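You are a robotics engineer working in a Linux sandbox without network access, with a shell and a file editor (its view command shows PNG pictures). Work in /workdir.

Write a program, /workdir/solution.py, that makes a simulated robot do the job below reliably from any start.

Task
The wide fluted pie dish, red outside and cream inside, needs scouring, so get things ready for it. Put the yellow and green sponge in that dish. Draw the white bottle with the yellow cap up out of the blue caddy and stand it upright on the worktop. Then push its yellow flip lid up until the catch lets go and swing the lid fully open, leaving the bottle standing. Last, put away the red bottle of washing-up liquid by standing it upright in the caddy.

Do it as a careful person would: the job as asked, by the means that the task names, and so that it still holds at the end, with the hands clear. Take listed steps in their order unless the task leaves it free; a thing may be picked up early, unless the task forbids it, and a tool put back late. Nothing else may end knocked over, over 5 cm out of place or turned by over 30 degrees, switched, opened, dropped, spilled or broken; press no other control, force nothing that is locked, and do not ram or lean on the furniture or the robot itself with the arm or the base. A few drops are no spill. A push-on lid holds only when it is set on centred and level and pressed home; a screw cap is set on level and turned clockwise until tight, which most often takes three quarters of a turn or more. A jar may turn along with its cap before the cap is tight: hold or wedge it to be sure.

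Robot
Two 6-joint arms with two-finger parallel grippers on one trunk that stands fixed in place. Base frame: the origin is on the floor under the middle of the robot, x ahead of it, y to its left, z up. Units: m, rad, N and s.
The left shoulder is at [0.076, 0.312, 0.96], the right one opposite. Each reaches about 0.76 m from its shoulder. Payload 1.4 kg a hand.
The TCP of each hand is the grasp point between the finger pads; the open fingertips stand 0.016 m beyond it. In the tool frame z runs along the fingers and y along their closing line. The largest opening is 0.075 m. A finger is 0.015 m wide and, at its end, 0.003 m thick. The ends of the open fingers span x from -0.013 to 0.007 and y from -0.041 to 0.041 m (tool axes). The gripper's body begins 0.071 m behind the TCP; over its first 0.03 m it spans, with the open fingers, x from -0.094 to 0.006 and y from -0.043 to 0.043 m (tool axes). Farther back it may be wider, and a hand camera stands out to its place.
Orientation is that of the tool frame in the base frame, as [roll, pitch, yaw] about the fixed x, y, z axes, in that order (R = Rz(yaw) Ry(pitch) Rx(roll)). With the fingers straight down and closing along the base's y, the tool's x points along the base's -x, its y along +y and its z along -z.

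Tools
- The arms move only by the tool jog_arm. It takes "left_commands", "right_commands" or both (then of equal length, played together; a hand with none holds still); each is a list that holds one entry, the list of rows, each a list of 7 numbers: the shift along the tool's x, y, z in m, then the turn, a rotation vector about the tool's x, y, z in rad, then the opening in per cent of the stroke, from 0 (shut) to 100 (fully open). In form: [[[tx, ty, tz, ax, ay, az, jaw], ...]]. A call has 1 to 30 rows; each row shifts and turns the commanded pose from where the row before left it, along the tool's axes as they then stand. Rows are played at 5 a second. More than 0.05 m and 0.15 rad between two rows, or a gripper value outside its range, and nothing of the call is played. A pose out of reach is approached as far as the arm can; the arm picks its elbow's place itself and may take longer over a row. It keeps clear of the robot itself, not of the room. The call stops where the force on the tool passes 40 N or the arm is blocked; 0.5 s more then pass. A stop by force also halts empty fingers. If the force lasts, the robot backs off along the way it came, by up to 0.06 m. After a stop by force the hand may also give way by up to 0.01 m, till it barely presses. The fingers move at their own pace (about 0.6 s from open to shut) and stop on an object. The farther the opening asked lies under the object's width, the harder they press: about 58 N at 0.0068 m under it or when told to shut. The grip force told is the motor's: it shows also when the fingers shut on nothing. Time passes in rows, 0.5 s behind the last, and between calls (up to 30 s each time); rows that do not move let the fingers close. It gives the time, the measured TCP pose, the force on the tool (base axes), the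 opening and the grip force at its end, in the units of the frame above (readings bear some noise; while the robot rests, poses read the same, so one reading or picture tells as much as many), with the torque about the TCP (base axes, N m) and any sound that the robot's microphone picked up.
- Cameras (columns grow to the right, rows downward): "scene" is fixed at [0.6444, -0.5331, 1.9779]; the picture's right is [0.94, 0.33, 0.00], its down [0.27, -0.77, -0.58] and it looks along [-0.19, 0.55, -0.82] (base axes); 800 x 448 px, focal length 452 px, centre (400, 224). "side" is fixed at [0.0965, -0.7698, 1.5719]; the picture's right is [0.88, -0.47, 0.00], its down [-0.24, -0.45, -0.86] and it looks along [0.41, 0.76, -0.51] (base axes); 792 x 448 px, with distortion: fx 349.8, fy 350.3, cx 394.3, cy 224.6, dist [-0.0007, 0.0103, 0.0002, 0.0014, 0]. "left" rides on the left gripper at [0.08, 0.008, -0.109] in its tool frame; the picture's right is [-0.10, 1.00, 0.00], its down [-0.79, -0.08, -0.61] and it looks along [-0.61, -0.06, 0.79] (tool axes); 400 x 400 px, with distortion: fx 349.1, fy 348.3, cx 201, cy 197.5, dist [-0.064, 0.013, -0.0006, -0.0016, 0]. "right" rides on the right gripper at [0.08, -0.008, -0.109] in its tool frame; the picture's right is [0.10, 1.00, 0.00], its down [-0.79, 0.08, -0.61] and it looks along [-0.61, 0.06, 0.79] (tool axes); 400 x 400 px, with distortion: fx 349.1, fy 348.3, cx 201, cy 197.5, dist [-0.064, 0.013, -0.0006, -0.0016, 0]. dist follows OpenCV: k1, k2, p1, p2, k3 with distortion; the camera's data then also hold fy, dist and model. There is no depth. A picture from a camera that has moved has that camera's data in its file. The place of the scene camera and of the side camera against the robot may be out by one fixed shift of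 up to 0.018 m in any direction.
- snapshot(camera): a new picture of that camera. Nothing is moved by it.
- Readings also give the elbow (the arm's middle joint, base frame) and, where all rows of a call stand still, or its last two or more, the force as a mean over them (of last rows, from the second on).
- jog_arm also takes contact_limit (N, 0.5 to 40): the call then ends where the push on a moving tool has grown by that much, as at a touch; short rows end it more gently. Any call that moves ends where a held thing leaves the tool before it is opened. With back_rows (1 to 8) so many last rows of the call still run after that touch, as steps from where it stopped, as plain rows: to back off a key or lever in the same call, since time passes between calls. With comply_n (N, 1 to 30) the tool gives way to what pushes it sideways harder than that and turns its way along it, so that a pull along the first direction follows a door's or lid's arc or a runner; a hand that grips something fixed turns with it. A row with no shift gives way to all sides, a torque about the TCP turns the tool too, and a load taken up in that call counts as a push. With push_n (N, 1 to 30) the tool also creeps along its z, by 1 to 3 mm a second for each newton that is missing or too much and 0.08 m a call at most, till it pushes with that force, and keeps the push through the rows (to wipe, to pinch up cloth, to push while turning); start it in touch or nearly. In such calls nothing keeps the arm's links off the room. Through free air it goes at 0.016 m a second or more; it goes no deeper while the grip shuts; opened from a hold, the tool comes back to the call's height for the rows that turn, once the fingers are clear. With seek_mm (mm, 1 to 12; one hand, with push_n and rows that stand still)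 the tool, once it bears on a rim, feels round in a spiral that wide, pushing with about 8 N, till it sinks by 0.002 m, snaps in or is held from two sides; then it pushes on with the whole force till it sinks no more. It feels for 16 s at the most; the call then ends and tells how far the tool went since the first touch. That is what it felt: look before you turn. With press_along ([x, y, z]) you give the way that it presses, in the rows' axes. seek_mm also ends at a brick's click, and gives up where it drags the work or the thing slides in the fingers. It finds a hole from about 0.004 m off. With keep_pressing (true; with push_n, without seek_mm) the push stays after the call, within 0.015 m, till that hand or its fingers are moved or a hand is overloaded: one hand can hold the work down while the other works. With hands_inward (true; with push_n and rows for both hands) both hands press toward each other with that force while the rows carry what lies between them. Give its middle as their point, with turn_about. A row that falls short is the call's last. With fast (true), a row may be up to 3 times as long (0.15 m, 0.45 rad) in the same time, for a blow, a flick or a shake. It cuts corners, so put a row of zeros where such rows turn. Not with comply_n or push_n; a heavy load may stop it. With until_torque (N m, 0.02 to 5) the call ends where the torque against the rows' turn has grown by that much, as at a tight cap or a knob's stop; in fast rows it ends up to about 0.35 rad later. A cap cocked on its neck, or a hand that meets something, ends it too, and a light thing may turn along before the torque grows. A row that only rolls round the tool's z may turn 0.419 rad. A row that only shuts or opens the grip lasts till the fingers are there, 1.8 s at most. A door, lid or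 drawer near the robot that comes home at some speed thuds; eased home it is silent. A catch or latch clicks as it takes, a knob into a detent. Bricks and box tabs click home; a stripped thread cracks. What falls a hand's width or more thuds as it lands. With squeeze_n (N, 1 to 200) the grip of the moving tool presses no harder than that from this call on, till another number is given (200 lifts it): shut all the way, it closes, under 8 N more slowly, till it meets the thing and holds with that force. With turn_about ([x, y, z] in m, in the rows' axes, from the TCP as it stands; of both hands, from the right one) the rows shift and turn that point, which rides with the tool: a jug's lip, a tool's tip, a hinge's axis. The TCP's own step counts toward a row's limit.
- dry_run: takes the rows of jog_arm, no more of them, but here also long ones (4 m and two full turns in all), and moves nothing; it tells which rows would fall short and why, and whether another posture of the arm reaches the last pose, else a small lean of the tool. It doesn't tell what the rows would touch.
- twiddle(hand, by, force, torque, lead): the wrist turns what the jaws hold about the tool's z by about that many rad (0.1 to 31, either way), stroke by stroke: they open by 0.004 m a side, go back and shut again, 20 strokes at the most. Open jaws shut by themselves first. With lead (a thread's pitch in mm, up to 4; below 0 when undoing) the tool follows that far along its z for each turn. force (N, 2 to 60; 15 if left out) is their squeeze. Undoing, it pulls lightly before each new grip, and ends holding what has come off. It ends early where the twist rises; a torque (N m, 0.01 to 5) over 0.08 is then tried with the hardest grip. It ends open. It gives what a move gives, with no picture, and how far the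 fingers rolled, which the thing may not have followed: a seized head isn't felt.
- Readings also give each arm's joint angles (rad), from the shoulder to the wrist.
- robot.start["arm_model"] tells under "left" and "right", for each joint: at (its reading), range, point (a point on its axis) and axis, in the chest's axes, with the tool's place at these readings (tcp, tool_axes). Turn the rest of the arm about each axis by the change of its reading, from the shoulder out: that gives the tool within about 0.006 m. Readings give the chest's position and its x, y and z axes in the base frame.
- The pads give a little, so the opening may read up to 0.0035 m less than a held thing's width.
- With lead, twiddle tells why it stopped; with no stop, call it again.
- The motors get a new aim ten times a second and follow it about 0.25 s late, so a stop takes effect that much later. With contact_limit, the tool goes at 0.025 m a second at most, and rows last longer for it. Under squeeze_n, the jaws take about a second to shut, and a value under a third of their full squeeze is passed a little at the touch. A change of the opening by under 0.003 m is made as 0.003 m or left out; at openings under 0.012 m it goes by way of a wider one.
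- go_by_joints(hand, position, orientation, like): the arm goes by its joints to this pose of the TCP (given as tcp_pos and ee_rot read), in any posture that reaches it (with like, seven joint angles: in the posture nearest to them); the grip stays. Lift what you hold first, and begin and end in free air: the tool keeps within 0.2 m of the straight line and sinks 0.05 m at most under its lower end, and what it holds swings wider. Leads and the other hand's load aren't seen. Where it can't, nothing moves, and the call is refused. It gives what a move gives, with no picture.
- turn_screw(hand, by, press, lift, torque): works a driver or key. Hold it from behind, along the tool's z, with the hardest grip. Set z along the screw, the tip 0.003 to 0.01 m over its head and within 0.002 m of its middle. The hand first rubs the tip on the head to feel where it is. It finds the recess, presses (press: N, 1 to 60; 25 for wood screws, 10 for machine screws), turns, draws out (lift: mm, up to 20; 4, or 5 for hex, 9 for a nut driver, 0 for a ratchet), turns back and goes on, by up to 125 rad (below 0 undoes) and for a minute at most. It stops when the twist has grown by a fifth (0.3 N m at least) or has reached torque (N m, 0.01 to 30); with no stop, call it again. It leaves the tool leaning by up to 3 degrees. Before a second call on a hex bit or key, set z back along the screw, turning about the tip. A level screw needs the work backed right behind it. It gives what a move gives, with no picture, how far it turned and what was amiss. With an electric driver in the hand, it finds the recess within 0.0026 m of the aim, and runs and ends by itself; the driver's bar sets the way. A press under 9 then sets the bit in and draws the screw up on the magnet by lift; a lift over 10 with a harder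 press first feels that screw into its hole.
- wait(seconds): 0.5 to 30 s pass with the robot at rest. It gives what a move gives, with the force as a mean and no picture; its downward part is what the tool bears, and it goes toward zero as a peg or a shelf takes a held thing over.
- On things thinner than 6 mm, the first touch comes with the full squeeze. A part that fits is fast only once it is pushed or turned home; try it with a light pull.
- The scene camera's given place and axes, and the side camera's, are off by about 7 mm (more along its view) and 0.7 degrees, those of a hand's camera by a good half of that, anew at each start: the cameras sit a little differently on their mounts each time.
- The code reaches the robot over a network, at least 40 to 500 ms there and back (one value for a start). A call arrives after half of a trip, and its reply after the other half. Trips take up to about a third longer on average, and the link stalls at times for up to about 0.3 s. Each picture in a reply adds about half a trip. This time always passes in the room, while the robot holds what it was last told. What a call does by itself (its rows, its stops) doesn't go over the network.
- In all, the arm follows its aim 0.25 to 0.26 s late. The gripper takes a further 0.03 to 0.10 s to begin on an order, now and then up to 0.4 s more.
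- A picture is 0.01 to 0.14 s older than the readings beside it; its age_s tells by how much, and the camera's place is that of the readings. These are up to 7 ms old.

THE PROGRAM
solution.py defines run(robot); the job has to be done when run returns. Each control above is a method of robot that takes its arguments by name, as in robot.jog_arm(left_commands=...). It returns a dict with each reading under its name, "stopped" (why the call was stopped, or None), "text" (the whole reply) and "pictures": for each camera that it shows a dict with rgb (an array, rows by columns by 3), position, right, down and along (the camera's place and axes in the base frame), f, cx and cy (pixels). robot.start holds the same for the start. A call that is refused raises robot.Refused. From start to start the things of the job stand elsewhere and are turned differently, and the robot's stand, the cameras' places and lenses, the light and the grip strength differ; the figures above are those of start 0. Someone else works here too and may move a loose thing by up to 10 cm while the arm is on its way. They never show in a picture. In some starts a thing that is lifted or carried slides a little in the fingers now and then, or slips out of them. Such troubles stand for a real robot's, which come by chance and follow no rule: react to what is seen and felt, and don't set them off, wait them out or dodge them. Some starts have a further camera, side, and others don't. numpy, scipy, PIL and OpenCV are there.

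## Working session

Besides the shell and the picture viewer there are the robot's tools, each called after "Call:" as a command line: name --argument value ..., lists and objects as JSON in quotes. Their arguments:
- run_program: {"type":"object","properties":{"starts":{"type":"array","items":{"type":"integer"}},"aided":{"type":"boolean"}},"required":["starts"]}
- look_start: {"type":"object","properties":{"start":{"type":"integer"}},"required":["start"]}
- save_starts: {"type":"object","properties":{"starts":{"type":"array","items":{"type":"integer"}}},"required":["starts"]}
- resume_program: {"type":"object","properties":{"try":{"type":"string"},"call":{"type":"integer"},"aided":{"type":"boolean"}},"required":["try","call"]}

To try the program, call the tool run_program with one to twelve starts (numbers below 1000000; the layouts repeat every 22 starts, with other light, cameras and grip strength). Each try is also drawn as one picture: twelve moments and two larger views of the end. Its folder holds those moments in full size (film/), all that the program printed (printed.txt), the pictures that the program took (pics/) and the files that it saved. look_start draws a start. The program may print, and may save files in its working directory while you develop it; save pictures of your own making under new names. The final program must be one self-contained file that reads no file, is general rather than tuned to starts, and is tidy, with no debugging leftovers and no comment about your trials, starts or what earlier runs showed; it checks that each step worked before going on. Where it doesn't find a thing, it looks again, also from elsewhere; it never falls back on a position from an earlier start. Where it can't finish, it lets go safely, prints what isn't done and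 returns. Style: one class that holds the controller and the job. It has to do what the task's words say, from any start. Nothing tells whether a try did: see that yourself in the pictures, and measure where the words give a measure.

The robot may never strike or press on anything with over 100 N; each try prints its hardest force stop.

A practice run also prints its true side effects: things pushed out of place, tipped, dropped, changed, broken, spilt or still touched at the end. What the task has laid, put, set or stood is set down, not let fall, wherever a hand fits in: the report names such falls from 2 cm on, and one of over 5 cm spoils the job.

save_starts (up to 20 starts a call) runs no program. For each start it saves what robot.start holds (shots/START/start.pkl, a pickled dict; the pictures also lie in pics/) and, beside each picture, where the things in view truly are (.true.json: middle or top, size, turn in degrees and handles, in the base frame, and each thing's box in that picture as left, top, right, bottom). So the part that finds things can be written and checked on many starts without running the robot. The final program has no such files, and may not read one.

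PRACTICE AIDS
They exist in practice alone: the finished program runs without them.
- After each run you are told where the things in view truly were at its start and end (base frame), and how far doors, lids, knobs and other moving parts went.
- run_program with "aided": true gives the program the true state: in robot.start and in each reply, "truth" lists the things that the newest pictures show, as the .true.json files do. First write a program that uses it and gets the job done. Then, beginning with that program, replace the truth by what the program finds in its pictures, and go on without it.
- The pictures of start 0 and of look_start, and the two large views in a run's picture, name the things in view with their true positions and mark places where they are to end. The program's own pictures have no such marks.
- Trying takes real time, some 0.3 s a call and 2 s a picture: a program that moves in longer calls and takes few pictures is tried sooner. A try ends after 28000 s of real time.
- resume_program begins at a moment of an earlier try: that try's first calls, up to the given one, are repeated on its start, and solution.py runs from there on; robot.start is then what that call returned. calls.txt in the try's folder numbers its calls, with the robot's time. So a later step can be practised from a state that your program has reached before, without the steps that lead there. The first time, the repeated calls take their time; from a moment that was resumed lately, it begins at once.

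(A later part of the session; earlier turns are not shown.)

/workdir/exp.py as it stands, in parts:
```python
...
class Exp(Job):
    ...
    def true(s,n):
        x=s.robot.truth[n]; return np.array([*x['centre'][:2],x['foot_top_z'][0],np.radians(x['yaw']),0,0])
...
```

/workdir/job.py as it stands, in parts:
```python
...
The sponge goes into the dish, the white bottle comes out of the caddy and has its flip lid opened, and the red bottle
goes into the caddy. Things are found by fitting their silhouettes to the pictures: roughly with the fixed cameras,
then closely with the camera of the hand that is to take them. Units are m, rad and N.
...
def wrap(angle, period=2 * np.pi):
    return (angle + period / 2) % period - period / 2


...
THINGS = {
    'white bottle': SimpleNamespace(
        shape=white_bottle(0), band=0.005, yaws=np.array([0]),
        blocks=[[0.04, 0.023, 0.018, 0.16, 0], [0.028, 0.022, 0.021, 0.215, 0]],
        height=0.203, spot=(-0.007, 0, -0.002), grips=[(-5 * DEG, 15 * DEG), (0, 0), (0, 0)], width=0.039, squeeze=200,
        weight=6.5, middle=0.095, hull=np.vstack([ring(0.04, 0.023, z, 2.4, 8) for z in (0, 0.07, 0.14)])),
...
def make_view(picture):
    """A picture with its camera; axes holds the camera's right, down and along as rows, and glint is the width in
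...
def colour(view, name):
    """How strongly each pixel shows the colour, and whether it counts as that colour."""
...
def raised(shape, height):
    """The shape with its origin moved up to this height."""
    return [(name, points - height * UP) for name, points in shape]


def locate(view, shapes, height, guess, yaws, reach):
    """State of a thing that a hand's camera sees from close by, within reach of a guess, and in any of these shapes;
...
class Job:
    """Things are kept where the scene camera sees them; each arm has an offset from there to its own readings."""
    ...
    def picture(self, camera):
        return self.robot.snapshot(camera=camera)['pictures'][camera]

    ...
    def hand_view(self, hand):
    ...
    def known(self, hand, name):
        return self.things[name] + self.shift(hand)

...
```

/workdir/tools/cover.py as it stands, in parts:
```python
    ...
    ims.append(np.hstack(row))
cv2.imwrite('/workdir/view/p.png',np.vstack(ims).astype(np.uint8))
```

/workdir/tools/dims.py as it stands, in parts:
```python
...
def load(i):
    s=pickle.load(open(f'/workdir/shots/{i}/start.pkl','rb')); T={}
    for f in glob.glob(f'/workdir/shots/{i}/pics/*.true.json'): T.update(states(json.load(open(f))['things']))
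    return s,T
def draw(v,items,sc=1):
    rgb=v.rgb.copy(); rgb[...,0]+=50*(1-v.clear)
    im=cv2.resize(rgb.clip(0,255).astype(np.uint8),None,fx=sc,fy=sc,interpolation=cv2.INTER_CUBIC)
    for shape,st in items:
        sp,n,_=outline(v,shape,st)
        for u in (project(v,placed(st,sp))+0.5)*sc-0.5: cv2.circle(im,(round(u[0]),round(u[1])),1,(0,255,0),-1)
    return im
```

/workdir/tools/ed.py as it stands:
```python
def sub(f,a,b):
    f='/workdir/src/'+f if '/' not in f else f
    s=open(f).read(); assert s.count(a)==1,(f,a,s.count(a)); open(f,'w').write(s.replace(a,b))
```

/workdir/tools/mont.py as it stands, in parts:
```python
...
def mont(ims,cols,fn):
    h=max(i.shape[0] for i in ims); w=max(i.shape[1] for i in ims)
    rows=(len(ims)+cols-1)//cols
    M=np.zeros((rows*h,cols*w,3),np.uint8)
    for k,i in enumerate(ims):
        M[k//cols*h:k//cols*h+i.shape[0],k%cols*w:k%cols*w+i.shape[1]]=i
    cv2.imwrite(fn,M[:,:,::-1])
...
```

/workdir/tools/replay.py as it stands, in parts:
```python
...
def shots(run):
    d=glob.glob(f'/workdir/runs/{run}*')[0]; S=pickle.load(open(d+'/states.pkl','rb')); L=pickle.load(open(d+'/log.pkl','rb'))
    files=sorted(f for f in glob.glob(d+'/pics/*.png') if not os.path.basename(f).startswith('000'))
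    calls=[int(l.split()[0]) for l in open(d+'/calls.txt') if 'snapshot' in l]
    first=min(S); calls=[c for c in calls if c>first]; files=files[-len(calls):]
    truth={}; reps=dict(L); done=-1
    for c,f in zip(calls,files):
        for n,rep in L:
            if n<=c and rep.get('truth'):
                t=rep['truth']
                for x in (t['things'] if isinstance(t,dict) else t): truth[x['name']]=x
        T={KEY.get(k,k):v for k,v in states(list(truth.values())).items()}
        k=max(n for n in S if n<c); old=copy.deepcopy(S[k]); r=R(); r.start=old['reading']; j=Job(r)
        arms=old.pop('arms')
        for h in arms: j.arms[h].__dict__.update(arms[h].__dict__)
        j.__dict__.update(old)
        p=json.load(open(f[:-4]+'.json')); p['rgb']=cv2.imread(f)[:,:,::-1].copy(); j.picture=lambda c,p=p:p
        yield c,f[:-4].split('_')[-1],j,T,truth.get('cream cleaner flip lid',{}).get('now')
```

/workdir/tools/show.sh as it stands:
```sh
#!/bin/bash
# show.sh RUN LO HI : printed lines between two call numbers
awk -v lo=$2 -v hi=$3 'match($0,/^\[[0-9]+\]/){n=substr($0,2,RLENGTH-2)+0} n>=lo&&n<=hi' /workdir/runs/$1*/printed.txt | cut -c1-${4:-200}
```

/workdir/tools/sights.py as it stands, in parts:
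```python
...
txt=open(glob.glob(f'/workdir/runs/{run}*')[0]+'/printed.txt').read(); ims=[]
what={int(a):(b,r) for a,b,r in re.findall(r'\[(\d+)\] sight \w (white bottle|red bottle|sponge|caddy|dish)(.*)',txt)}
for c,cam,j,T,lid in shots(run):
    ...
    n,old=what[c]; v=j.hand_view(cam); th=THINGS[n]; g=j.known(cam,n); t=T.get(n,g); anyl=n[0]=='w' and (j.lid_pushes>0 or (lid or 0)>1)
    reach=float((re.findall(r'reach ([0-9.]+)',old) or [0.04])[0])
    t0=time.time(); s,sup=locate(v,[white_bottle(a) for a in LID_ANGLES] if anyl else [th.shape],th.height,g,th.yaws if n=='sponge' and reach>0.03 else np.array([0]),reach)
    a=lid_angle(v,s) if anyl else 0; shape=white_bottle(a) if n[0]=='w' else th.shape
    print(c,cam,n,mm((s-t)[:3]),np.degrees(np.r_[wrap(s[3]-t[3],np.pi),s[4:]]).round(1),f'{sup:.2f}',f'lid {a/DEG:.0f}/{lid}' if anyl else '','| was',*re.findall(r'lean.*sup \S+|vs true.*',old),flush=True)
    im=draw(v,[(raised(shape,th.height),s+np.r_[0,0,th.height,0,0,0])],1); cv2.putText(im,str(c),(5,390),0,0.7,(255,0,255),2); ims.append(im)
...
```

```bash
cd /workdir && tools/show.sh 032_start16 0 75 230
```

```text
  calib left True (5,-6,-5,0,0,2)
  calib right True (-1,-3,-1,-0,1,2)
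[1] 2.6 L get_ready>line p=(270,380,1002) hp=0,80 e=(-0,2,2) 0.4d aim=(0,-1,4) w=0.0 gap=75.0
[2] 5.4 L get_ready>swing p=(278,301,1183) hp=-0,30 e=(-2,1,3) 0.3d aim=(0,-1,3) w=0.0 gap=75.0
[3] 7.9 R get_ready>line p=(270,-297,1002) hp=-1,80 e=(0,1,2) 0.5d aim=(-0,-0,3) w=0.0 gap=75.0
[4] 10.8 R get_ready>swing p=(278,-302,1182) hp=0,30 e=(-2,-2,2) 0.4d aim=(0,2,3) w=0.0 gap=75.0
[5] survey  unsure [] w(0.515,0.075,0.923,-90)(7,25) r(0.488,-0.220,0.923,-86)(8,41) c(0.572,0.163,0.923,-90)(5,23) d(0.671,-0.213,0.923,-90)(6,38) s(0.452,-0.088,0.923,21)(11,36)
      TRUE d(0.665,-0.251,0.923,7) c(0.567,0.140,0.923,-90) w(0.508,0.050,0.927,-90) r(0.480,-0.261,0.923,-78) s(0.441,-0.124,0.923,-159) tilts [] lid -0.0
[6] 17.1 R register>travel>swing p=(392,-238,1192) hp=11,45 e=(2,-0,-4) 0.3d aim=(0,0,1) w=0.0 gap=75.0
[7] sight R red bottle (0.483,-0.268,0.914,-86) reach 0.08 lean [-3.4  0.6] sup 0.86  offset (-5,-48,-9) vs true (3,-7,-9) -8
[8] 20.7 R register>park>travel>swing p=(281,-299,1179) hp=-0,30 e=(1,1,-1) 0.6d aim=(-4,0,-2) w=0.0 gap=75.0
[9] survey  unsure [] w(0.515,0.075,0.923,-90)(7,25) r(0.488,-0.220,0.923,-86)(8,41) c(0.572,0.163,0.923,-90)(5,23) d(0.672,-0.213,0.923,-90)(7,38) s(0.452,-0.088,0.923,22)(11,36)
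      TRUE d(0.665,-0.251,0.923,7) c(0.567,0.140,0.923,-90) w(0.508,0.050,0.927,-90) r(0.480,-0.261,0.923,-78) s(0.441,-0.124,0.923,-159) tilts [] lid -0.0
Next: put the sponge in the dish
  plan (('sponge', 'right', 'dish'),) [-0.349  0.846 -0.019  0.024 -0.009 -0.002  0.21   0.022 -0.626] margin 14 cost 1.99
[10] 24.9 R pick_up>close_in>travel>swing p=(367,-168,1004) hp=21,49 e=(1,-1,-2) 0.4d aim=(1,2,-2) w=0.0 gap=75.0
[11] sight R sponge (0.454,-0.124,0.935,25) reach 0.06 lean [-0.7 -0.2] sup 0.38  offset (2,-37,12) vs true (13,-0,12) 4
[12] 27.2 R pick_up>close_in>line p=(407,-147,989) hp=22,49 e=(1,-2,0) 0.9d aim=(3,4,2) w=0.0 gap=75.0
[13] sight R sponge (0.454,-0.124,0.936,25) reach 0.025 lean [-0.3 -0.1] sup 0.39  offset (2,-36,13) vs true (13,0,13) 4
[14] 29.4 R pick_up>close_in>line p=(432,-131,958) hp=23,48 e=(-0,2,2) 0.4d aim=(3,3,0) w=0.0 gap=75.0
[15] 35.6 R jaws (0, 10) gap=1.2 force=22.7 e=(5,5,6)
Trouble: the right hand has missed the sponge
[16] 37.7 R jaws (0.075,) gap=75.0 force=0.0 e=(5,6,6)
[17] 40.0 R recover>let_go>line p=(377,-156,1027) hp=23,48 e=(-0,1,3) 0.4d aim=(-1,0,5) w=0.0 gap=75.0
[18] 42.2 R recover>let_go>park>travel>swing p=(280,-300,1183) hp=0,29 e=(0,-0,3) 0.9d aim=(-3,0,1) w=0.0 gap=75.0
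[19] 43.5 L jaws (0.075,) gap=75.0 force=0.0 e=(-1,1,5)
[20] survey  unsure [] w(0.514,0.080,0.927,-90)(6,30) r(0.488,-0.220,0.923,-86)(8,41) c(0.572,0.163,0.923,-90)(5,23) d(0.671,-0.213,0.923,-90)(6,38) s(0.473,-0.157,0.923,123)(8,14)
      TRUE d(0.665,-0.251,0.923,7) c(0.567,0.140,0.923,-90) w(0.508,0.050,0.927,-90) r(0.480,-0.261,0.923,-78) s(0.465,-0.171,0.923,-146) tilts [] lid -0.0
Next: put the sponge in the dish
  plan (('sponge', 'right', 'dish'),) [-0.129  0.783  0.235  0.024 -0.007 -0.003  0.155  0.038 -0.639] margin 13 cost 3.02
[21] 49.8 R pick_up>close_in>travel>swing p=(409,-125,1025) hp=-44,43 e=(-2,-0,-1) 0.6d aim=(2,1,-1) w=0.0 gap=75.0
[22] sight R sponge (0.477,-0.187,0.923,37) reach 0.06 lean [-2.9  1.1] sup 0.93  offset (4,-30,-0) vs true (12,-16,-0) 3
[22] 49.8 R pick_up>close_in>line p=(409,-125,1025) hp=-44,43 e=(-2,-0,-1) 0.6d aim=(2,1,-1) w=0.0 gap=75.0
Trouble: a pose is out of reach of the right arm
[23] 51.8 R jaws (0.075,) gap=75.0 force=0.0 e=(-2,-0,-1)
[24] 56.2 R recover>let_go>park>travel>swing p=(278,-302,1181) hp=-0,29 e=(-2,-2,1) 0.6d aim=(-2,1,-4) w=0.0 gap=75.0
[25] 57.5 L jaws (0.075,) gap=75.0 force=0.1 e=(-1,1,5)
[26] survey  unsure [] w(0.514,0.080,0.927,-90)(6,30) r(0.488,-0.220,0.923,-86)(8,41) c(0.572,0.163,0.923,-90)(5,23) d(0.671,-0.213,0.923,-90)(6,38) s(0.473,-0.157,0.923,122)(8,14)
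      TRUE d(0.665,-0.251,0.923,7) c(0.567,0.140,0.923,-90) w(0.508,0.050,0.927,-90) r(0.480,-0.261,0.923,-78) s(0.465,-0.171,0.923,-146) tilts [] lid -0.0
Next: put the sponge in the dish
  plan (('red bottle', 'right', 'worktop'), ('sponge', 'right', 'dish')) [-0.541  0.233  0.     0.     0.441 -0.282  0.     0.     0.423 -1.126  0.939  0.167  0.018 -0.003 -0.009  0.22   0.016 -0.421] margin 22 cost 1.57
[27] 73.7 R pick_up>close_in>travel>swing p=(414,-200,1138) hp=-31,14 e=(1,2,-2) 0.6d aim=(0,-0,-2) w=0.0 gap=75.0
[28] sight R red bottle (0.480,-0.265,0.921,-84) reach 0.06 lean [-3.8  1. ] sup 0.86  offset (-8,-45,-2) vs true (0,-4,-2) -6
[29] 76.4 R pick_up>close_in>line p=(444,-239,1126) hp=-32,13 e=(1,3,-1) 0.2d aim=(-0,-1,-2) w=0.0 gap=75.0
[30] sight R red bottle (0.483,-0.266,0.917,-83) reach 0.025 lean [-4.1  0.1] sup 0.72  offset (-5,-46,-6) vs true (3,-5,-6) -5
[31] 79.3 R pick_up>close_in>line p=(482,-265,1118) hp=-31,13 e=(-1,1,5) 0.7d aim=(3,-0,2) w=0.0 gap=75.0
[32] 80.9 R jaws (0, 200) gap=30.0 force=58.5 e=(0,2,6)
[33] 81.9 R pick_up>line p=(480,-268,1140) hp=-32,13 e=(-3,-1,2) 0.1d aim=(4,-2,35) w=5.0 gap=30.0
[34] 82.8 R pick_up>line p=(481,-267,1161) hp=-32,13 e=(-2,-0,3) 0.7d aim=(3,-3,35) w=5.3 gap=30.0
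  follow off 3 offset (-2,-47,-6)
[35] survey ['sponge'] unsure ['red bottle'] w(0.514,0.080,0.927,-90)(6,30) r(0.486,-0.218,0.923,-83)(9,46) c(0.572,0.163,0.923,-90)(5,23) d(0.671,-0.213,0.923,-90)(6,38) s(0.477,-0.133,0.923,213)(12,38)
      TRUE d(0.665,-0.251,0.923,7) c(0.567,0.140,0.923,-90) w(0.508,0.050,0.927,-90) r(0.477,-0.264,0.964,-79) s(0.465,-0.171,0.923,-146) tilts [] lid -0.0
  replan (('red bottle', 'right', 'worktop'), ('sponge', 'right', 'dish')) [ 1.199  0.091  0.     0.     0.451 -0.282  0.     0.     0.576  1.229  1.106 -0.054  0.011 -0.005 -0.015  0.308  0.008 -0.31 ] margin 28 cost 1.20
[42] 92.3 R set_down>travel>swing p=(449,-328,1156) hp=32,14 e=(-0,1,-2) 0.3d aim=(5,1,31) w=5.4 gap=30.0
  follow off 11 offset (-2,-36,-6)
[43] survey ['red bottle'] unsure ['red bottle'] w(0.514,0.080,0.927,-90)(6,30) r(0.450,-0.293,0.923,-19)(10,40) c(0.572,0.163,0.923,-90)(5,23) d(0.671,-0.213,0.923,-90)(6,38) s(0.477,-0.133,0.923,213)(12,38)
      TRUE d(0.665,-0.251,0.923,7) c(0.567,0.140,0.923,-90) w(0.508,0.050,0.927,-90) r(0.440,-0.333,0.961,-15) s(0.465,-0.171,0.923,-146) tilts [('washi', 3)] lid -0.0
  replan (('red bottle', 'right', 'worktop'), ('sponge', 'right', 'dish')) [-1.799  0.099  0.     0.     0.451 -0.285  0.     0.     0.62   0.206  1.06  -0.053  0.013 -0.004 -0.012  0.28   0.008 -0.308] margin 26 cost 1.22
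[44] 95.5 R set_down>travel>swing p=(449,-321,1158) hp=35,13 e=(-0,-1,0) 0.2d aim=(3,4,34) w=5.4 gap=30.0
  follow off 3 offset (-2,-33,-6)
[45] survey [] unsure ['red bottle'] w(0.514,0.080,0.927,-90)(6,30) r(0.450,-0.288,0.923,-16)(9,40) c(0.572,0.163,0.923,-90)(5,23) d(0.671,-0.213,0.923,-90)(6,38) s(0.477,-0.133,0.923,213)(12,38)
      TRUE d(0.665,-0.251,0.923,7) c(0.567,0.140,0.923,-90) w(0.508,0.050,0.927,-90) r(0.441,-0.328,0.963,-13) s(0.465,-0.171,0.923,-146) tilts [('washi', 3)] lid -0.0
[46] 97.4 R set_down>line p=(451,-321,1141) hp=35,14 e=(1,-1,-2) 0.3d aim=(2,4,34) w=5.4 gap=30.0
[47] 98.3 R set_down>line p=(452,-322,1117) hp=35,14 e=(2,-1,-3) 0.6d aim=(3,2,35) w=5.4 gap=30.0
[48] 100.2 R set_down>line p=(450,-317,1117) hp=35,11 e=(0,3,19) 3.3d aim=(5,-3,-1) w=5.4 gap=30.0
[49] 102.1 R set_down>line p=(452,-321,1117) hp=35,13 e=(2,-1,-0) 0.5d aim=(0,-0,0) w=5.4 gap=30.0
[50] 103.8 R jaws (0.075,) gap=74.4 force=0.0 e=(2,-1,-1)
[51] 106.2 R set_down>let_go>line p=(379,-370,1138) hp=35,13 e=(1,-0,1) 0.4d aim=(-1,-0,1) w=0.0 gap=74.4
[52] 109.3 R set_down>let_go>park>travel>swing p=(280,-300,1180) hp=-0,30 e=(-0,-0,0) 0.2d aim=(-1,-1,1) w=0.0 gap=74.4
[53] survey  unsure [] w(0.514,0.080,0.927,-90)(6,30) r(0.459,-0.291,0.923,-13)(9,42) c(0.572,0.163,0.923,-90)(5,23) d(0.671,-0.213,0.923,-90)(6,38) s(0.476,-0.132,0.923,216)(11,39)
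      TRUE d(0.665,-0.251,0.923,7) c(0.567,0.140,0.923,-90) w(0.508,0.050,0.927,-90) r(0.450,-0.333,0.923,-12) s(0.465,-0.171,0.923,-146) tilts [] lid -0.0
Next: put the sponge in the dish
  plan (('sponge', 'right', 'dish'),) [-0.332  1.043 -0.059  0.015 -0.003 -0.013  0.254  0.005 -0.265] margin 26 cost 0.93
[54] 114.2 R pick_up>close_in>travel>swing p=(420,-199,1016) hp=30,61 e=(-1,-1,-4) 1.4d aim=(-2,-2,-3) w=0.0 gap=74.4
[55] sight R sponge (0.473,-0.175,0.911,215) reach 0.06 lean [-3.6  1.4] sup 0.89  offset (-4,-43,-12) vs true (8,-4,-12) 1
[56] 116.5 R pick_up>close_in>line p=(442,-194,973) hp=26,59 e=(2,-1,2) 0.6d aim=(-2,1,-5) w=0.0 gap=74.4
[57] sight R sponge (0.473,-0.170,0.913,215) reach 0.025 lean [-2.3  0. ] sup 0.52  offset (-3,-38,-10) vs true (8,1,-10) 2
[58] 118.7 R pick_up>close_in>line p=(459,-180,937) hp=26,59 e=(-3,-2,3) 0.6d aim=(1,2,-8) w=0.0 gap=74.4
[59] 121.9 R jaws (0, 10) gap=46.5 force=6.6 e=(1,-0,3)
[60] 124.2 R pick_up>line p=(462,-178,957) hp=26,59 e=(0,1,-2) 0.2d aim=(0,3,4) w=0.0 gap=46.2
[61] 125.6 R pick_up>line p=(462,-178,978) hp=27,60 e=(1,1,-1) 0.3d aim=(-1,2,5) w=0.0 gap=46.2
[62] survey [] unsure ['sponge'] w(0.514,0.080,0.927,-90)(6,30) r(0.459,-0.291,0.923,-13)(9,42) c(0.572,0.163,0.923,-90)(5,23) d(0.671,-0.213,0.923,-90)(6,38) s(0.478,-0.132,0.923,-144)(9,38)
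      TRUE d(0.665,-0.251,0.923,7) c(0.567,0.140,0.923,-90) w(0.508,0.050,0.927,-90) r(0.450,-0.333,0.923,-12) s(0.469,-0.170,0.962,-145) tilts [] lid -0.0
  replan (('sponge', 'right', 'dish'),) [-1.541  0.91  -0.004  0.    -0.003 -0.012  0.236  0.006 -0.229] margin 26 cost 0.67
[63] 131.8 R set_down>travel>swing p=(630,-243,1025) hp=-15,46 e=(-2,-1,7) 0.5d aim=(1,-1,-3) w=0.0 gap=46.2
[64] survey [] unsure ['sponge'] w(0.514,0.080,0.927,-90)(6,30) r(0.459,-0.291,0.923,-13)(9,42) c(0.572,0.163,0.923,-90)(5,23) d(0.671,-0.213,0.923,-90)(6,38) s(0.652,-0.209,0.923,167)(13,36)
      TRUE d(0.665,-0.251,0.923,7) c(0.567,0.140,0.923,-90) w(0.508,0.050,0.927,-90) r(0.450,-0.333,0.923,-12) s(0.639,-0.245,1.011,169) tilts [] lid -0.0
[65] 133.6 R set_down>settle p=(632,-242,1013) hp=-16,46 e=(-0,0,-4) 0.4d aim=(1,-0,-2) w=0.0 gap=46.2
[66] 134.7 R set_down>settle p=(632,-241,1017) hp=-15,46 e=(0,1,-1) 0.4d aim=(0,0,0) w=0.0 gap=46.2
[67] 136.1 R set_down>line p=(634,-243,987) hp=-16,47 e=(0,-1,-8) 0.9d aim=(0,-1,9) w=0.0 gap=46.2
[68] 137.8 R set_down>line p=(636,-242,955) hp=-15,47 e=(-1,1,-5) 0.5d aim=(1,-1,5) w=0.0 gap=46.2
[69] 139.9 R set_down>line p=(642,-242,943) hp=-14,44 e=(5,1,10) 2.0d aim=(-5,-1,-13) w=0.0 gap=46.5
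[70] 141.3 R set_down>line p=(640,-243,947) hp=-15,45 e=(3,1,4) 1.1d aim=(-2,-0,-4) w=0.0 gap=46.2
[71] 142.8 R jaws (0.075,) gap=75.0 force=0.0 e=(3,1,4)
[72] 145.0 R set_down>let_go>line p=(580,-228,1003) hp=-16,46 e=(2,-1,-5) 0.1d aim=(-3,1,5) w=0.0 gap=75.0
[73] 149.3 R set_down>let_go>park>travel>swing p=(281,-298,1183) hp=0,29 e=(1,2,3) 0.8d aim=(-3,-2,-3) w=0.0 gap=75.0
[74] survey  unsure [] w(0.514,0.080,0.927,-90)(6,30) r(0.459,-0.291,0.923,-12)(9,42) c(0.572,0.163,0.923,-90)(5,23) d(0.671,-0.212,0.923,-90)(6,39) s(0.653,-0.194,0.942,179)(3,50)
      TRUE d(0.665,-0.251,0.923,7) c(0.567,0.140,0.923,-90) w(0.508,0.050,0.927,-90) r(0.450,-0.333,0.923,-12) s(0.650,-0.244,0.930,170) tilts [] lid -0.0
Next: stand the white bottle on the worktop
  plan (('white bottle', 'right', 'worktop'),) [ 0.17   0.099  0.     0.     0.44  -0.118  0.     0.     0.727] margin 16 cost 1.08
[75] 156.2 R pick_up>close_in>travel>swing p=(418,24,1125) hp=10,6 e=(-1,-2,2) 0.7d aim=(1,1,-4) w=0.0 gap=75.0
```

```bash
cd /workdir && cat tools/dims.py | head -60; python3 - <<'E'
import sys; sys.path[:0]=['/workdir','/workdir/tools']
import cv2,numpy as np,json,glob
from job import *
fs=sorted(glob.glob('runs/032_start16/pics/*_right.png'))[:6]
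print(fs)
f=fs[3]
p=json.load(open(f[:-4]+'.json')); p['rgb']=cv2.imread(f)[:,:,::-1].copy(); v=make_view(p)
for y in range(10,160,6): print(y,p['rgb'][y,200],v.rgb[y,200].round(),colour(v,'sponge')[1][y,200])
E
```

```text
import sys,pickle,json,time,glob; sys.path[:0]=['/workdir/tools','/workdir']
from job import *; from mont import mont
np.set_printoptions(precision=4,suppress=True,linewidth=200)
NAMES=dict(dish='pie dish',caddy='carry caddy',white='cream cleaner',red='washing-up liquid')
def states(things):
    d={x['name']:x for x in things}; T={}
    for k,n in NAMES.items():
        if n in d: x=d[n]; T[k]=np.array([*x['centre'][:2],x['foot_top_z'][0],np.radians(x['yaw']),0,0])
    if 'sponge' in d:
        c=np.array(d['sponge']['corners']); e=[c[1]-c[0],c[2]-c[1]]; e=max(e,key=lambda v:np.hypot(v[0],v[1]))
        T['sponge']=np.array([*d['sponge']['centre'][:2],d['sponge']['centre'][2]-0.016,np.arctan2(e[1],e[0]),0,0])
    return T
def load(i):
    s=pickle.load(open(f'/workdir/shots/{i}/start.pkl','rb')); T={}
    for f in glob.glob(f'/workdir/shots/{i}/pics/*.true.json'): T.update(states(json.load(open(f))['things']))
    return s,T
def draw(v,items,sc=1):
    rgb=v.rgb.copy(); rgb[...,0]+=50*(1-v.clear)
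    im=cv2.resize(rgb.clip(0,255).astype(np.uint8),None,fx=sc,fy=sc,interpolation=cv2.INTER_CUBIC)
    for shape,st in items:
        sp,n,_=outline(v,shape,st)
        for u in (project(v,placed(st,sp))+0.5)*sc-0.5: cv2.circle(im,(round(u[0]),round(u[1])),1,(0,255,0),-1)
    return im
['runs/032_start16/pics/000_right.png', 'runs/032_start16/pics/010_right.png', 'runs/032_start16/pics/014_right.png', 'runs/032_start16/pics/017_right.png', 'runs/032_start16/pics/029_right.png', 'runs/032_start16/pics/037_right.png']
10 [127 105  66] [116. 104.  73.] 0.0
16 [120  99  61] [110.  98.  68.] 0.0
22 [103  82  49] [95. 82. 55.] 0.0
28 [244 228 137] [216. 218. 148.] 1.0
34 [242 240 190] [223. 239. 213.] 0.0
40 [243 241 193] [223. 239. 217.] 0.0
46 [242 240 210] [222. 239. 236.] 0.0
52 [240 239 211] [221. 238. 237.] 0.0
58 [240 238 211] [221. 238. 238.] 0.0
64 [241 238 218] [221. 237. 245.] 0.0
70 [242 240 229] [222. 239. 257.] 0.0
76 [230 229 173] [204. 221. 188.] 0.0
82 [104 151  86] [ 96. 150.  97.] 1.0
88 [102 156  90] [ 94. 155. 101.] 1.0
94 [108 154  97] [ 99. 152. 108.] 1.0
100 [120 142 104] [110. 141. 117.] 1.0
106 [112 128  94] [103. 128. 106.] 1.0
112 [107 124  89] [ 99. 124. 100.] 1.0
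118 [108 124  90] [100. 124. 102.] 1.0
124 [116 132  99] [106. 131. 111.] 1.0
130 [116 130 100] [107. 131. 114.] 0.0
136 [119 135 104] [110. 134. 117.] 0.0
142 [119 134 104] [109. 133. 117.] 0.0
148 [120 133 104] [110. 133. 117.] 0.0
154 [112 123  98] [102. 121. 110.] 0.0
```

```bash
cd /workdir && cat > tools/mkset.py <<'E'
"""mkset.py RUN...: store the hand sightings and scene pictures of dev runs under data/"""
from replay import *
os.makedirs('/workdir/data',exist_ok=True)
for d in sys.argv[1:]:
    run=os.path.basename(d.rstrip('/'))
    if not os.path.exists(f'/workdir/runs/{run}/log.pkl') or os.path.exists(f'/workdir/data/{run}.pkl'): continue
    lf=f'/workdir/runs/{run}/log.txt'; txt=open(lf if os.path.exists(lf) else f'/workdir/runs/{run}/printed.txt').read()
    what={int(a):(b,r) for a,b,r in re.findall(r'\[(\d+)\] sight \w (white bottle|red bottle|sponge|caddy|dish)(.*)',txt)}
    out=[]
    try:
        for c,cam,j,T,lid in shots(run):
            p=j.picture(cam)
            e=dict(run=run,call=c,cam=cam,pic=p,T=T,lid=lid,things=dict(j.things),reading={k:v for k,v in j.reading.items() if k not in('pictures','truth','text')},
                   arms=j.arms,jlid=j.lid,pushes=j.lid_pushes,unsure=set(j.unsure),truth=j.truth)
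            if c in what:
                e['name']=what[c][0]; e['reach']=float((re.findall(r'reach ([0-9.]+)',what[c][1]) or [0.04])[0]); e['old']=what[c][1]
            out.append(e)
    except Exception as x: print(run,'failed',repr(x)); continue
    pickle.dump(out,open(f'/workdir/data/{run}.pkl','wb')); print(run,len(out))
E
python3 - <<'E'
import sys; sys.path.insert(0,'/workdir/tools')
from ed import sub
sub('/workdir/tools/replay.py',"d=glob.glob(f'/workdir/runs/{run}*')[0];","d=(glob.glob(f'/workdir/runs/{run}')+glob.glob(f'/workdir/runs/{run}*'))[0];")
sub('/workdir/tools/replay.py',"j.picture=lambda c,p=p:p","j.picture=lambda c,p=p:p; j.truth=dict(truth)")
E
python3 tools/mkset.py runs/* 2>&1 | tail -50; du -sh data; nproc
```

```text
003_start0 failed FileNotFoundError(2, 'No such file or directory')
004_start0 failed FileNotFoundError(2, 'No such file or directory')
005_start0 failed FileNotFoundError(2, 'No such file or directory')
006_start5 failed FileNotFoundError(2, 'No such file or directory')
007_start5 failed FileNotFoundError(2, 'No such file or directory')
008_start5 failed ValueError('dictionary update sequence element #0 has length 24; 2 is required')
009_start5 failed ValueError('dictionary update sequence element #0 has length 27; 2 is required')
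010_start7 failed ValueError('dictionary update sequence element #0 has length 24; 2 is required')
011_start7 failed ValueError('dictionary update sequence element #0 has length 25; 2 is required')
012_start7 failed ValueError('dictionary update sequence element #0 has length 25; 2 is required')
013_start7 failed ValueError('dictionary update sequence element #0 has length 25; 2 is required')
014_start7 failed ValueError('dictionary update sequence element #0 has length 27; 2 is required')
015_start0 59
016_start0 28
017_start0 17
018_start1 53
018_start2 32
019_start1 0
020_start1 4
021_start14 38
021_start3 36
021_start34 6
021_start4 26
022_start10 30
022_start11 25
022_start13 32
022_start15 26
022_start34 15
022_start6 30
022_start8 31
022_start9 26
023_start6 failed ValueError('min() iterable argument is empty')
024_start13 failed ValueError('min() iterable argument is empty')
025_start6 failed ValueError('min() iterable argument is empty')
026_start6 failed ValueError('min() iterable argument is empty')
027_start13 failed ValueError('min() iterable argument is empty')
028_start6 10
029_start6 5
030_start13 18
032_start16 37
421M	data
2
```

```bash
cd /workdir && cat > tools/dset.py <<'E'
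from dims import *
import copy,os,re
def mm(v): return '('+','.join(f'{x*1e3:.0f}' for x in v)+')'
class R:
    class Refused(Exception): pass
def entries(pat='*',test=lambda e:True):
    for f in sorted(glob.glob(f'/workdir/data/{pat}.pkl')):
        for e in pickle.load(open(f,'rb')):
            if test(e): yield e
def job_of(e):
    r=R(); r.start=e['reading']; j=Job(r)
    for h in e['arms']: j.arms[h].__dict__.update(copy.deepcopy(e['arms'][h].__dict__))
    j.things=copy.deepcopy(e['things']); j.lid=e['jlid']; j.lid_pushes=e['pushes']; j.unsure=set(e['unsure']); j.picture=lambda c:e['pic']
    return j
E
cat > tools/sp.py <<'E'
"""sp.py NAME [pat]: redo hand sightings of one thing from the data set"""
from dset import *
name=dict(s='sponge',w='white bottle',r='red bottle')[sys.argv[1][0]]; ims=[]
for e in entries(sys.argv[2] if len(sys.argv)>2 else '*',lambda e:e.get('name')==name):
    j=job_of(e); cam=e['cam']; v=j.hand_view(cam); th=THINGS[name]; g=j.known(cam,name); t=e['T'].get(name,g); reach=e['reach']
    shape=getattr(th,'close',th.shape)
    s,sup=locate(v,[shape],th.height,g,th.yaws if name=='sponge' and reach>0.03 else np.array([0]),reach)
    print(len(ims),e['run'],e['call'],cam[0],reach,mm((s-t)[:3]),np.degrees(np.r_[wrap(s[3]-t[3],np.pi),s[4:]]).round(0),f'{sup:.2f}','| was',*re.findall(r'sup \S+|vs true.*',e['old']),flush=True)
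    im=draw(v,[(raised(shape,th.height),s+np.r_[0,0,th.height,0,0,0])],1)[:220,50:350].copy(); cv2.putText(im,str(len(ims)),(5,210),0,0.7,(255,0,255),2); ims.append(im)
mont(ims,6,'/workdir/view/p.png')
E
python3 tools/sp.py s
```

```text
0 015_start0 11 r 0.04 (-2,1,-5) [-1. -1.  1.] 0.94 | was sup 0.94 vs true (-2,2,-5) -1
1 015_start0 14 r 0.04 (-1,1,-4) [-1. -0.  1.] 0.96 | was sup 0.97 vs true (-1,1,-4) -1
2 018_start1 11 r 0.04 (17,9,-6) [-4. -0. -3.] 0.70 | was sup 0.79 vs true (29,-4,-10) -1
3 018_start1 17 r 0.04 (19,-4,0) [-4.  1.  0.] 0.65 | was sup 0.65 vs true (19,-4,0) -4
4 018_start1 19 r 0.04 (17,-9,4) [-4.  3. -0.] 0.53 | was sup 0.54 vs true (17,-9,4) -4
5 018_start2 31 r 0.04 (-0,8,-4) [1. 0. 2.] 0.98 | was sup 0.98 vs true (-0,8,-4) 1
6 018_start2 33 r 0.04 (1,7,-4) [0. 1. 2.] 0.82 | was sup 0.81 vs true (1,7,-4) 0
7 021_start14 46 r 0.06 (1,5,-7) [-1. -1.  2.] 0.99 | was sup 0.99 vs true (1,5,-7) -1
8 021_start14 48 r 0.025 (3,5,-6) [-1. -1.  2.] 0.56 | was sup 0.56 vs true (3,5,-6) -1
9 021_start3 35 r 0.06 (9,6,3) [ 1.  0. -1.] 1.00 | was sup 1.00 vs true (9,6,3) 1
10 021_start3 37 r 0.025 (20,-0,-6) [-2. -2.  0.] 0.50 | was sup 0.50 vs true (20,-0,-6) -2
11 021_start3 39 r 0.025 (8,3,2) [ 0. -0.  0.] 0.57 | was sup 0.57 vs true (8,3,2) 0
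12 021_start3 41 r 0.025 (26,1,-12) [-2. -2.  2.] 0.50 | was sup 0.50 vs true (26,1,-12) -2
13 021_start4 11 r 0.06 (1,13,-1) [ 4.  0. -3.] 0.97 | was sup 0.97 vs true (1,13,-1) 4
14 021_start4 13 r 0.025 (2,13,1) [ 3.  0. -3.] 0.79 | was sup 0.79 vs true (2,13,1) 3
15 022_start10 30 r 0.06 (6,-6,-6) [-1.  1.  2.] 0.99 | was sup 0.99 vs true (6,-6,-6) -1
16 022_start10 32 r 0.025 (7,-6,-4) [-1.  0.  1.] 0.58 | was sup 0.58 vs true (7,-6,-4) -1
17 022_start11 11 r 0.06 (4,-4,-7) [1. 1. 0.] 0.80 | was sup 0.80 vs true (4,-4,-7) 1
18 022_start11 13 r 0.025 (10,-9,-9) [-1. -2.  0.] 0.86 | was sup 0.86 vs true (10,-9,-9) -1
19 022_start13 11 r 0.06 (10,10,10) [ 0.  2. -1.] 0.99 | was sup 0.99 vs true (10,10,10) 0
20 022_start13 13 r 0.025 (8,8,8) [-0.  2. -2.] 0.76 | was sup 0.76 vs true (8,8,8) -0
21 022_start15 11 r 0.06 (6,6,-2) [-3.  5. -2.] 0.99 | was sup 0.99 vs true (6,6,-2) -3
22 022_start15 13 r 0.025 (5,-1,-0) [-3.  5. -3.] 0.67 | was sup 0.67 vs true (5,-1,-0) -3
23 022_start34 11 r 0.06 (8,12,4) [-1.  1. -2.] 0.86 | was sup 0.86 vs true (8,12,4) -1
24 022_start34 17 r 0.06 (9,11,4) [-1.  1. -3.] 0.97 | was sup 0.97 vs true (9,11,4) -1
25 022_start34 19 r 0.025 (6,10,5) [-1.  2. -3.] 0.92 | was sup 0.92 vs true (6,10,5) -1
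26 022_start34 28 r 0.06 (65,3,13) [22.  2.  1.] 0.36 | was sup 0.36 vs true (65,3,13) 22
27 022_start34 35 r 0.06 (98,10,-10) [1. 4. 2.] 0.44 | was sup 0.44 vs true (98,10,-10) 1
28 022_start34 42 r 0.06 (52,27,-20) [ 9. -0.  1.] 0.20 | was sup 0.20 vs true (52,27,-20) 9
29 022_start34 49 r 0.06 (102,-2,0) [1. 5. 2.] 0.40 | was sup 0.40 vs true (102,-2,0) 1
30 022_start6 11 r 0.06 (28,24,11) [ 1. -1.  6.] 0.58 | was sup 0.58 vs true (28,24,11) 1
31 022_start6 18 r 0.06 (12,9,5) [ 4. -2. -2.] 0.98 | was sup 0.98 vs true (12,9,5) 4
32 022_start6 20 r 0.025 (22,21,5) [3. 2. 4.] 0.41 | was sup 0.41 vs true (22,21,5) 3
33 022_start6 22 r 0.025 (23,17,3) [3. 2. 3.] 0.45 | was sup 0.45 vs true (23,17,3) 3
34 022_start8 11 r 0.06 (2,-2,-9) [-2.  0.  2.] 0.95 | was sup 0.95 vs true (2,-2,-9) -2
35 022_start8 13 r 0.025 (1,-2,-6) [-3. -1.  1.] 0.92 | was sup 0.92 vs true (1,-2,-6) -3
36 022_start9 11 r 0.06 (1,7,-7) [ 3. -1.  2.] 0.91 | was sup 0.91 vs true (1,7,-7) 3
37 022_start9 13 r 0.025 (3,6,-6) [ 3. -0.  2.] 0.80 | was sup 0.80 vs true (3,6,-6) 3
38 032_start16 11 r 0.06 (13,-0,12) [ 4. -1. -0.] 0.38 | was sup 0.38 vs true (13,-0,12) 4
39 032_start16 13 r 0.025 (13,0,13) [ 4. -0. -0.] 0.39 | was sup 0.39 vs true (13,0,13) 4
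40 032_start16 22 r 0.06 (12,-16,-0) [ 3. -3.  1.] 0.93 | was sup 0.93 vs true (12,-16,-0) 3
41 032_start16 55 r 0.06 (8,-4,-12) [ 1. -4.  1.] 0.89 | was sup 0.89 vs true (8,-4,-12) 1
42 032_start16 57 r 0.025 (8,1,-10) [ 2. -2.  0.] 0.52 | was sup 0.52 vs true (8,1,-10) 2
```

View /workdir/view/p.png

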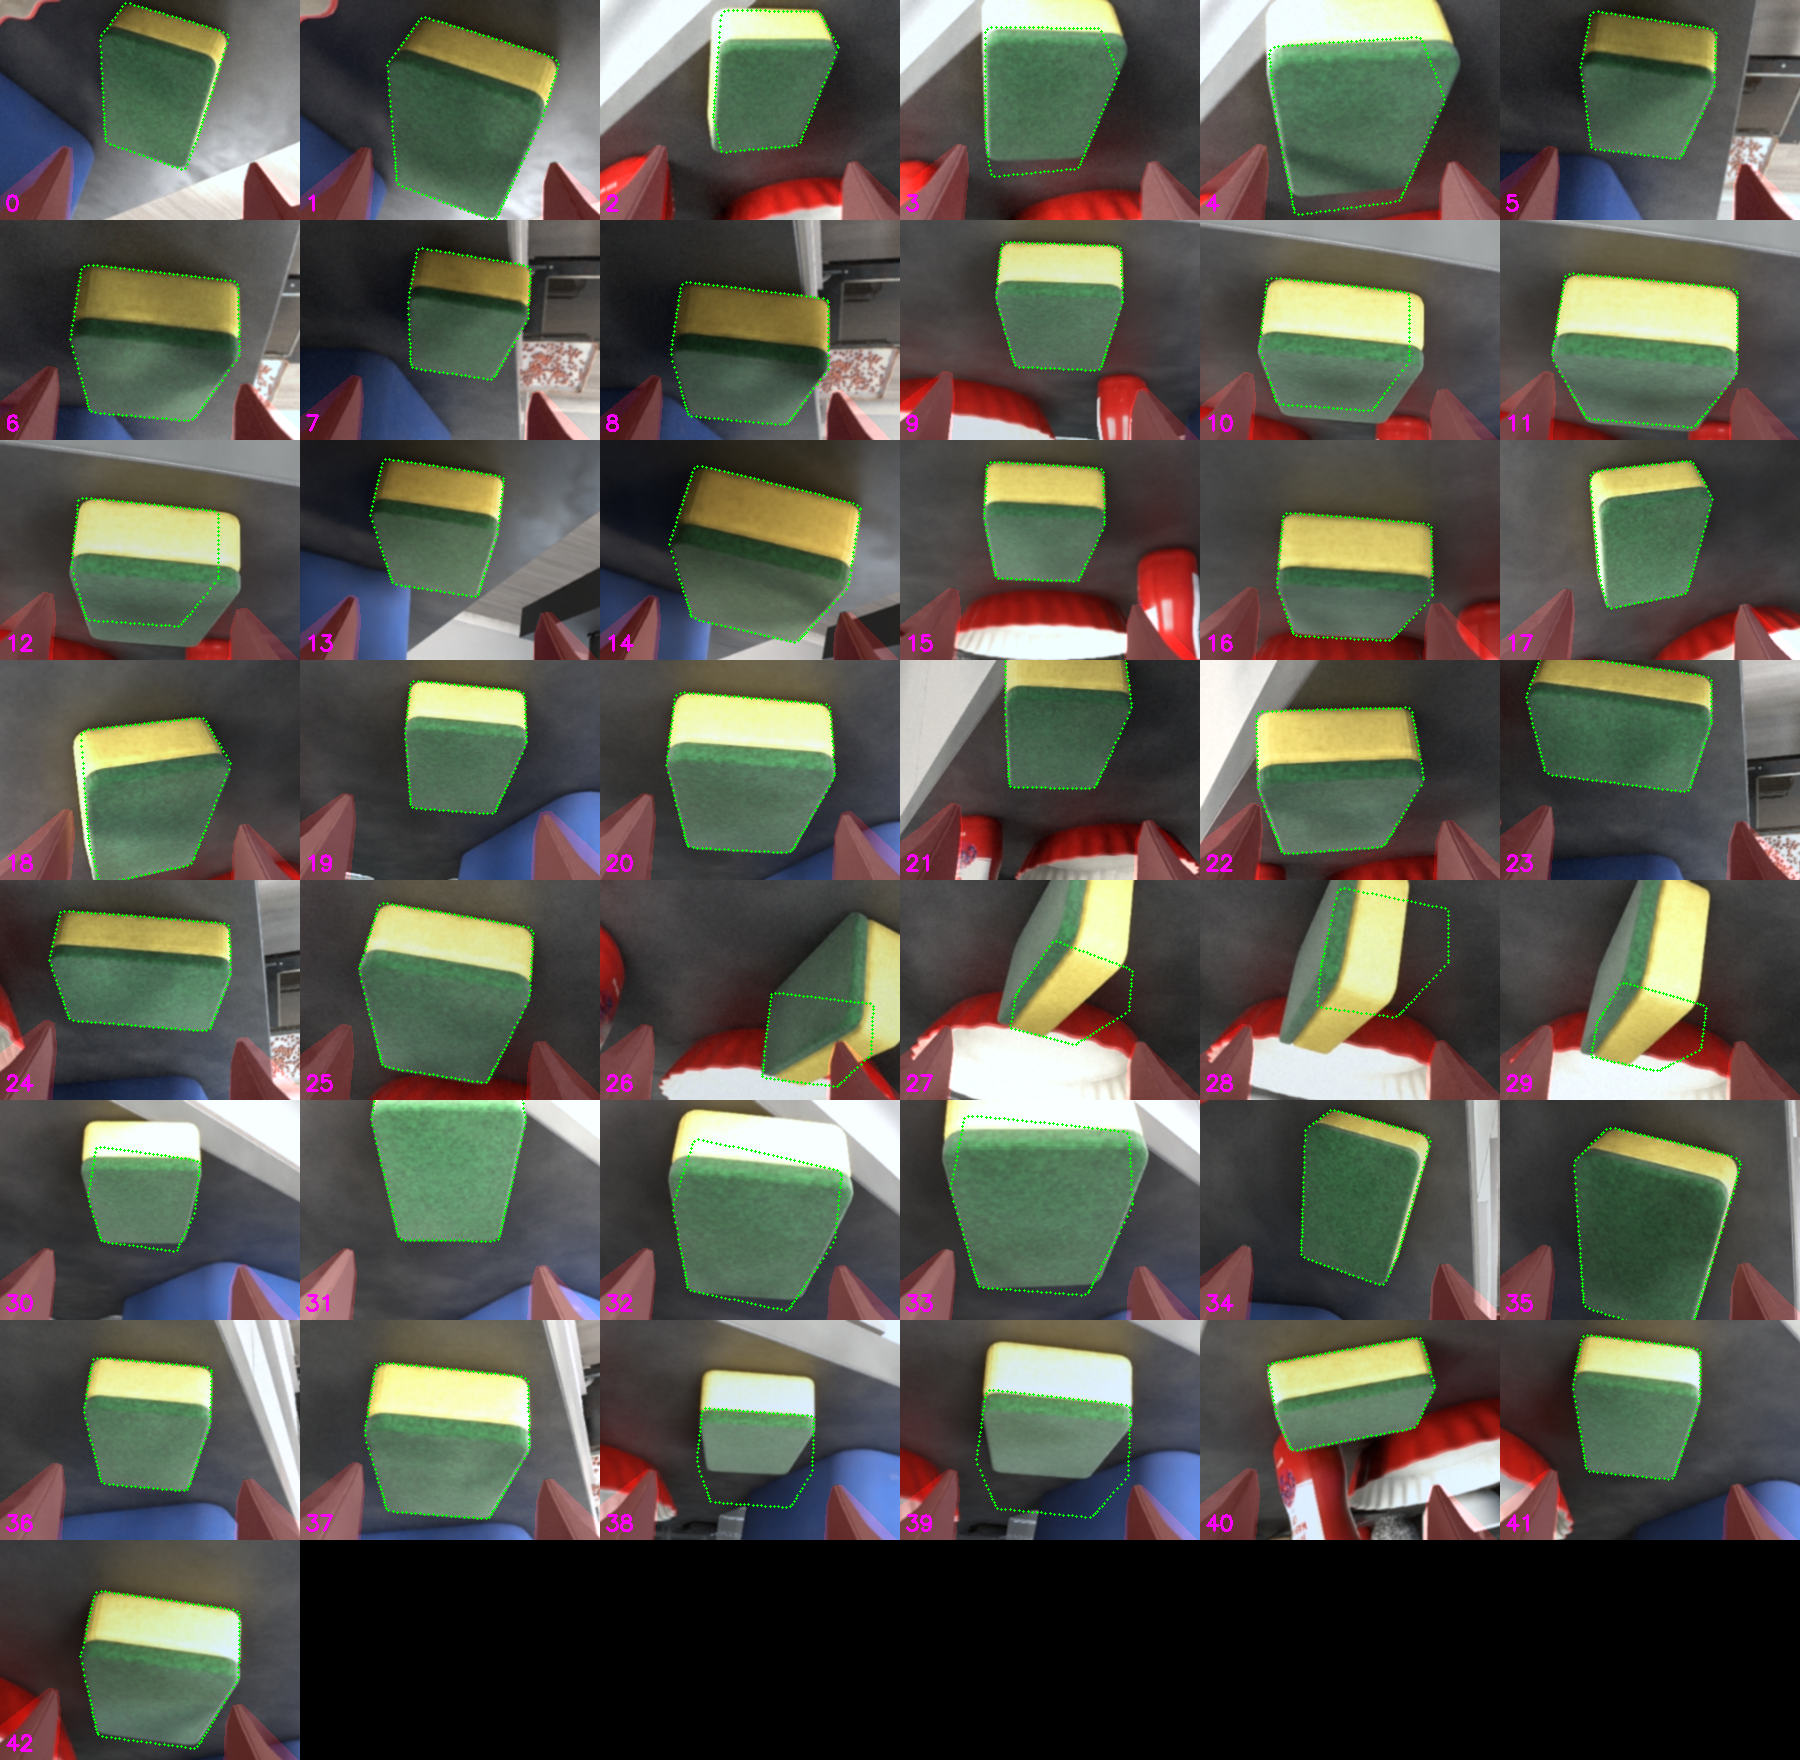

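```bash
cd /workdir && cat > tools/spc.py <<'E'
from dset import *
ims=[]
for e in entries('*',lambda e:e.get('name')=='sponge'):
    v=make_view(e['pic']); r,g,b=np.moveaxis(v.rgb,2,0)
    s=g-(r+b)/2
    green=(s>0.05*g+3)&(g>r+0.03*g+1)
    yel=colour(v,'yellow')[1]>0
    bright=np.minimum(r,g)>185
    im=np.stack([yel*255+(bright&~yel)*140,green*255+yel*120,(bright&~yel)*140],-1).clip(0,255).astype(np.uint8)
    im=cv2.resize(im[:220,50:350],None,fx=.6,fy=.6,interpolation=cv2.INTER_AREA); cv2.putText(im,str(len(ims)),(5,125),0,0.5,(255,255,255),1); ims.append(im)
mont(ims,8,'/workdir/view/p.png')
E
python3 tools/spc.py
```

```text
(no output)
```

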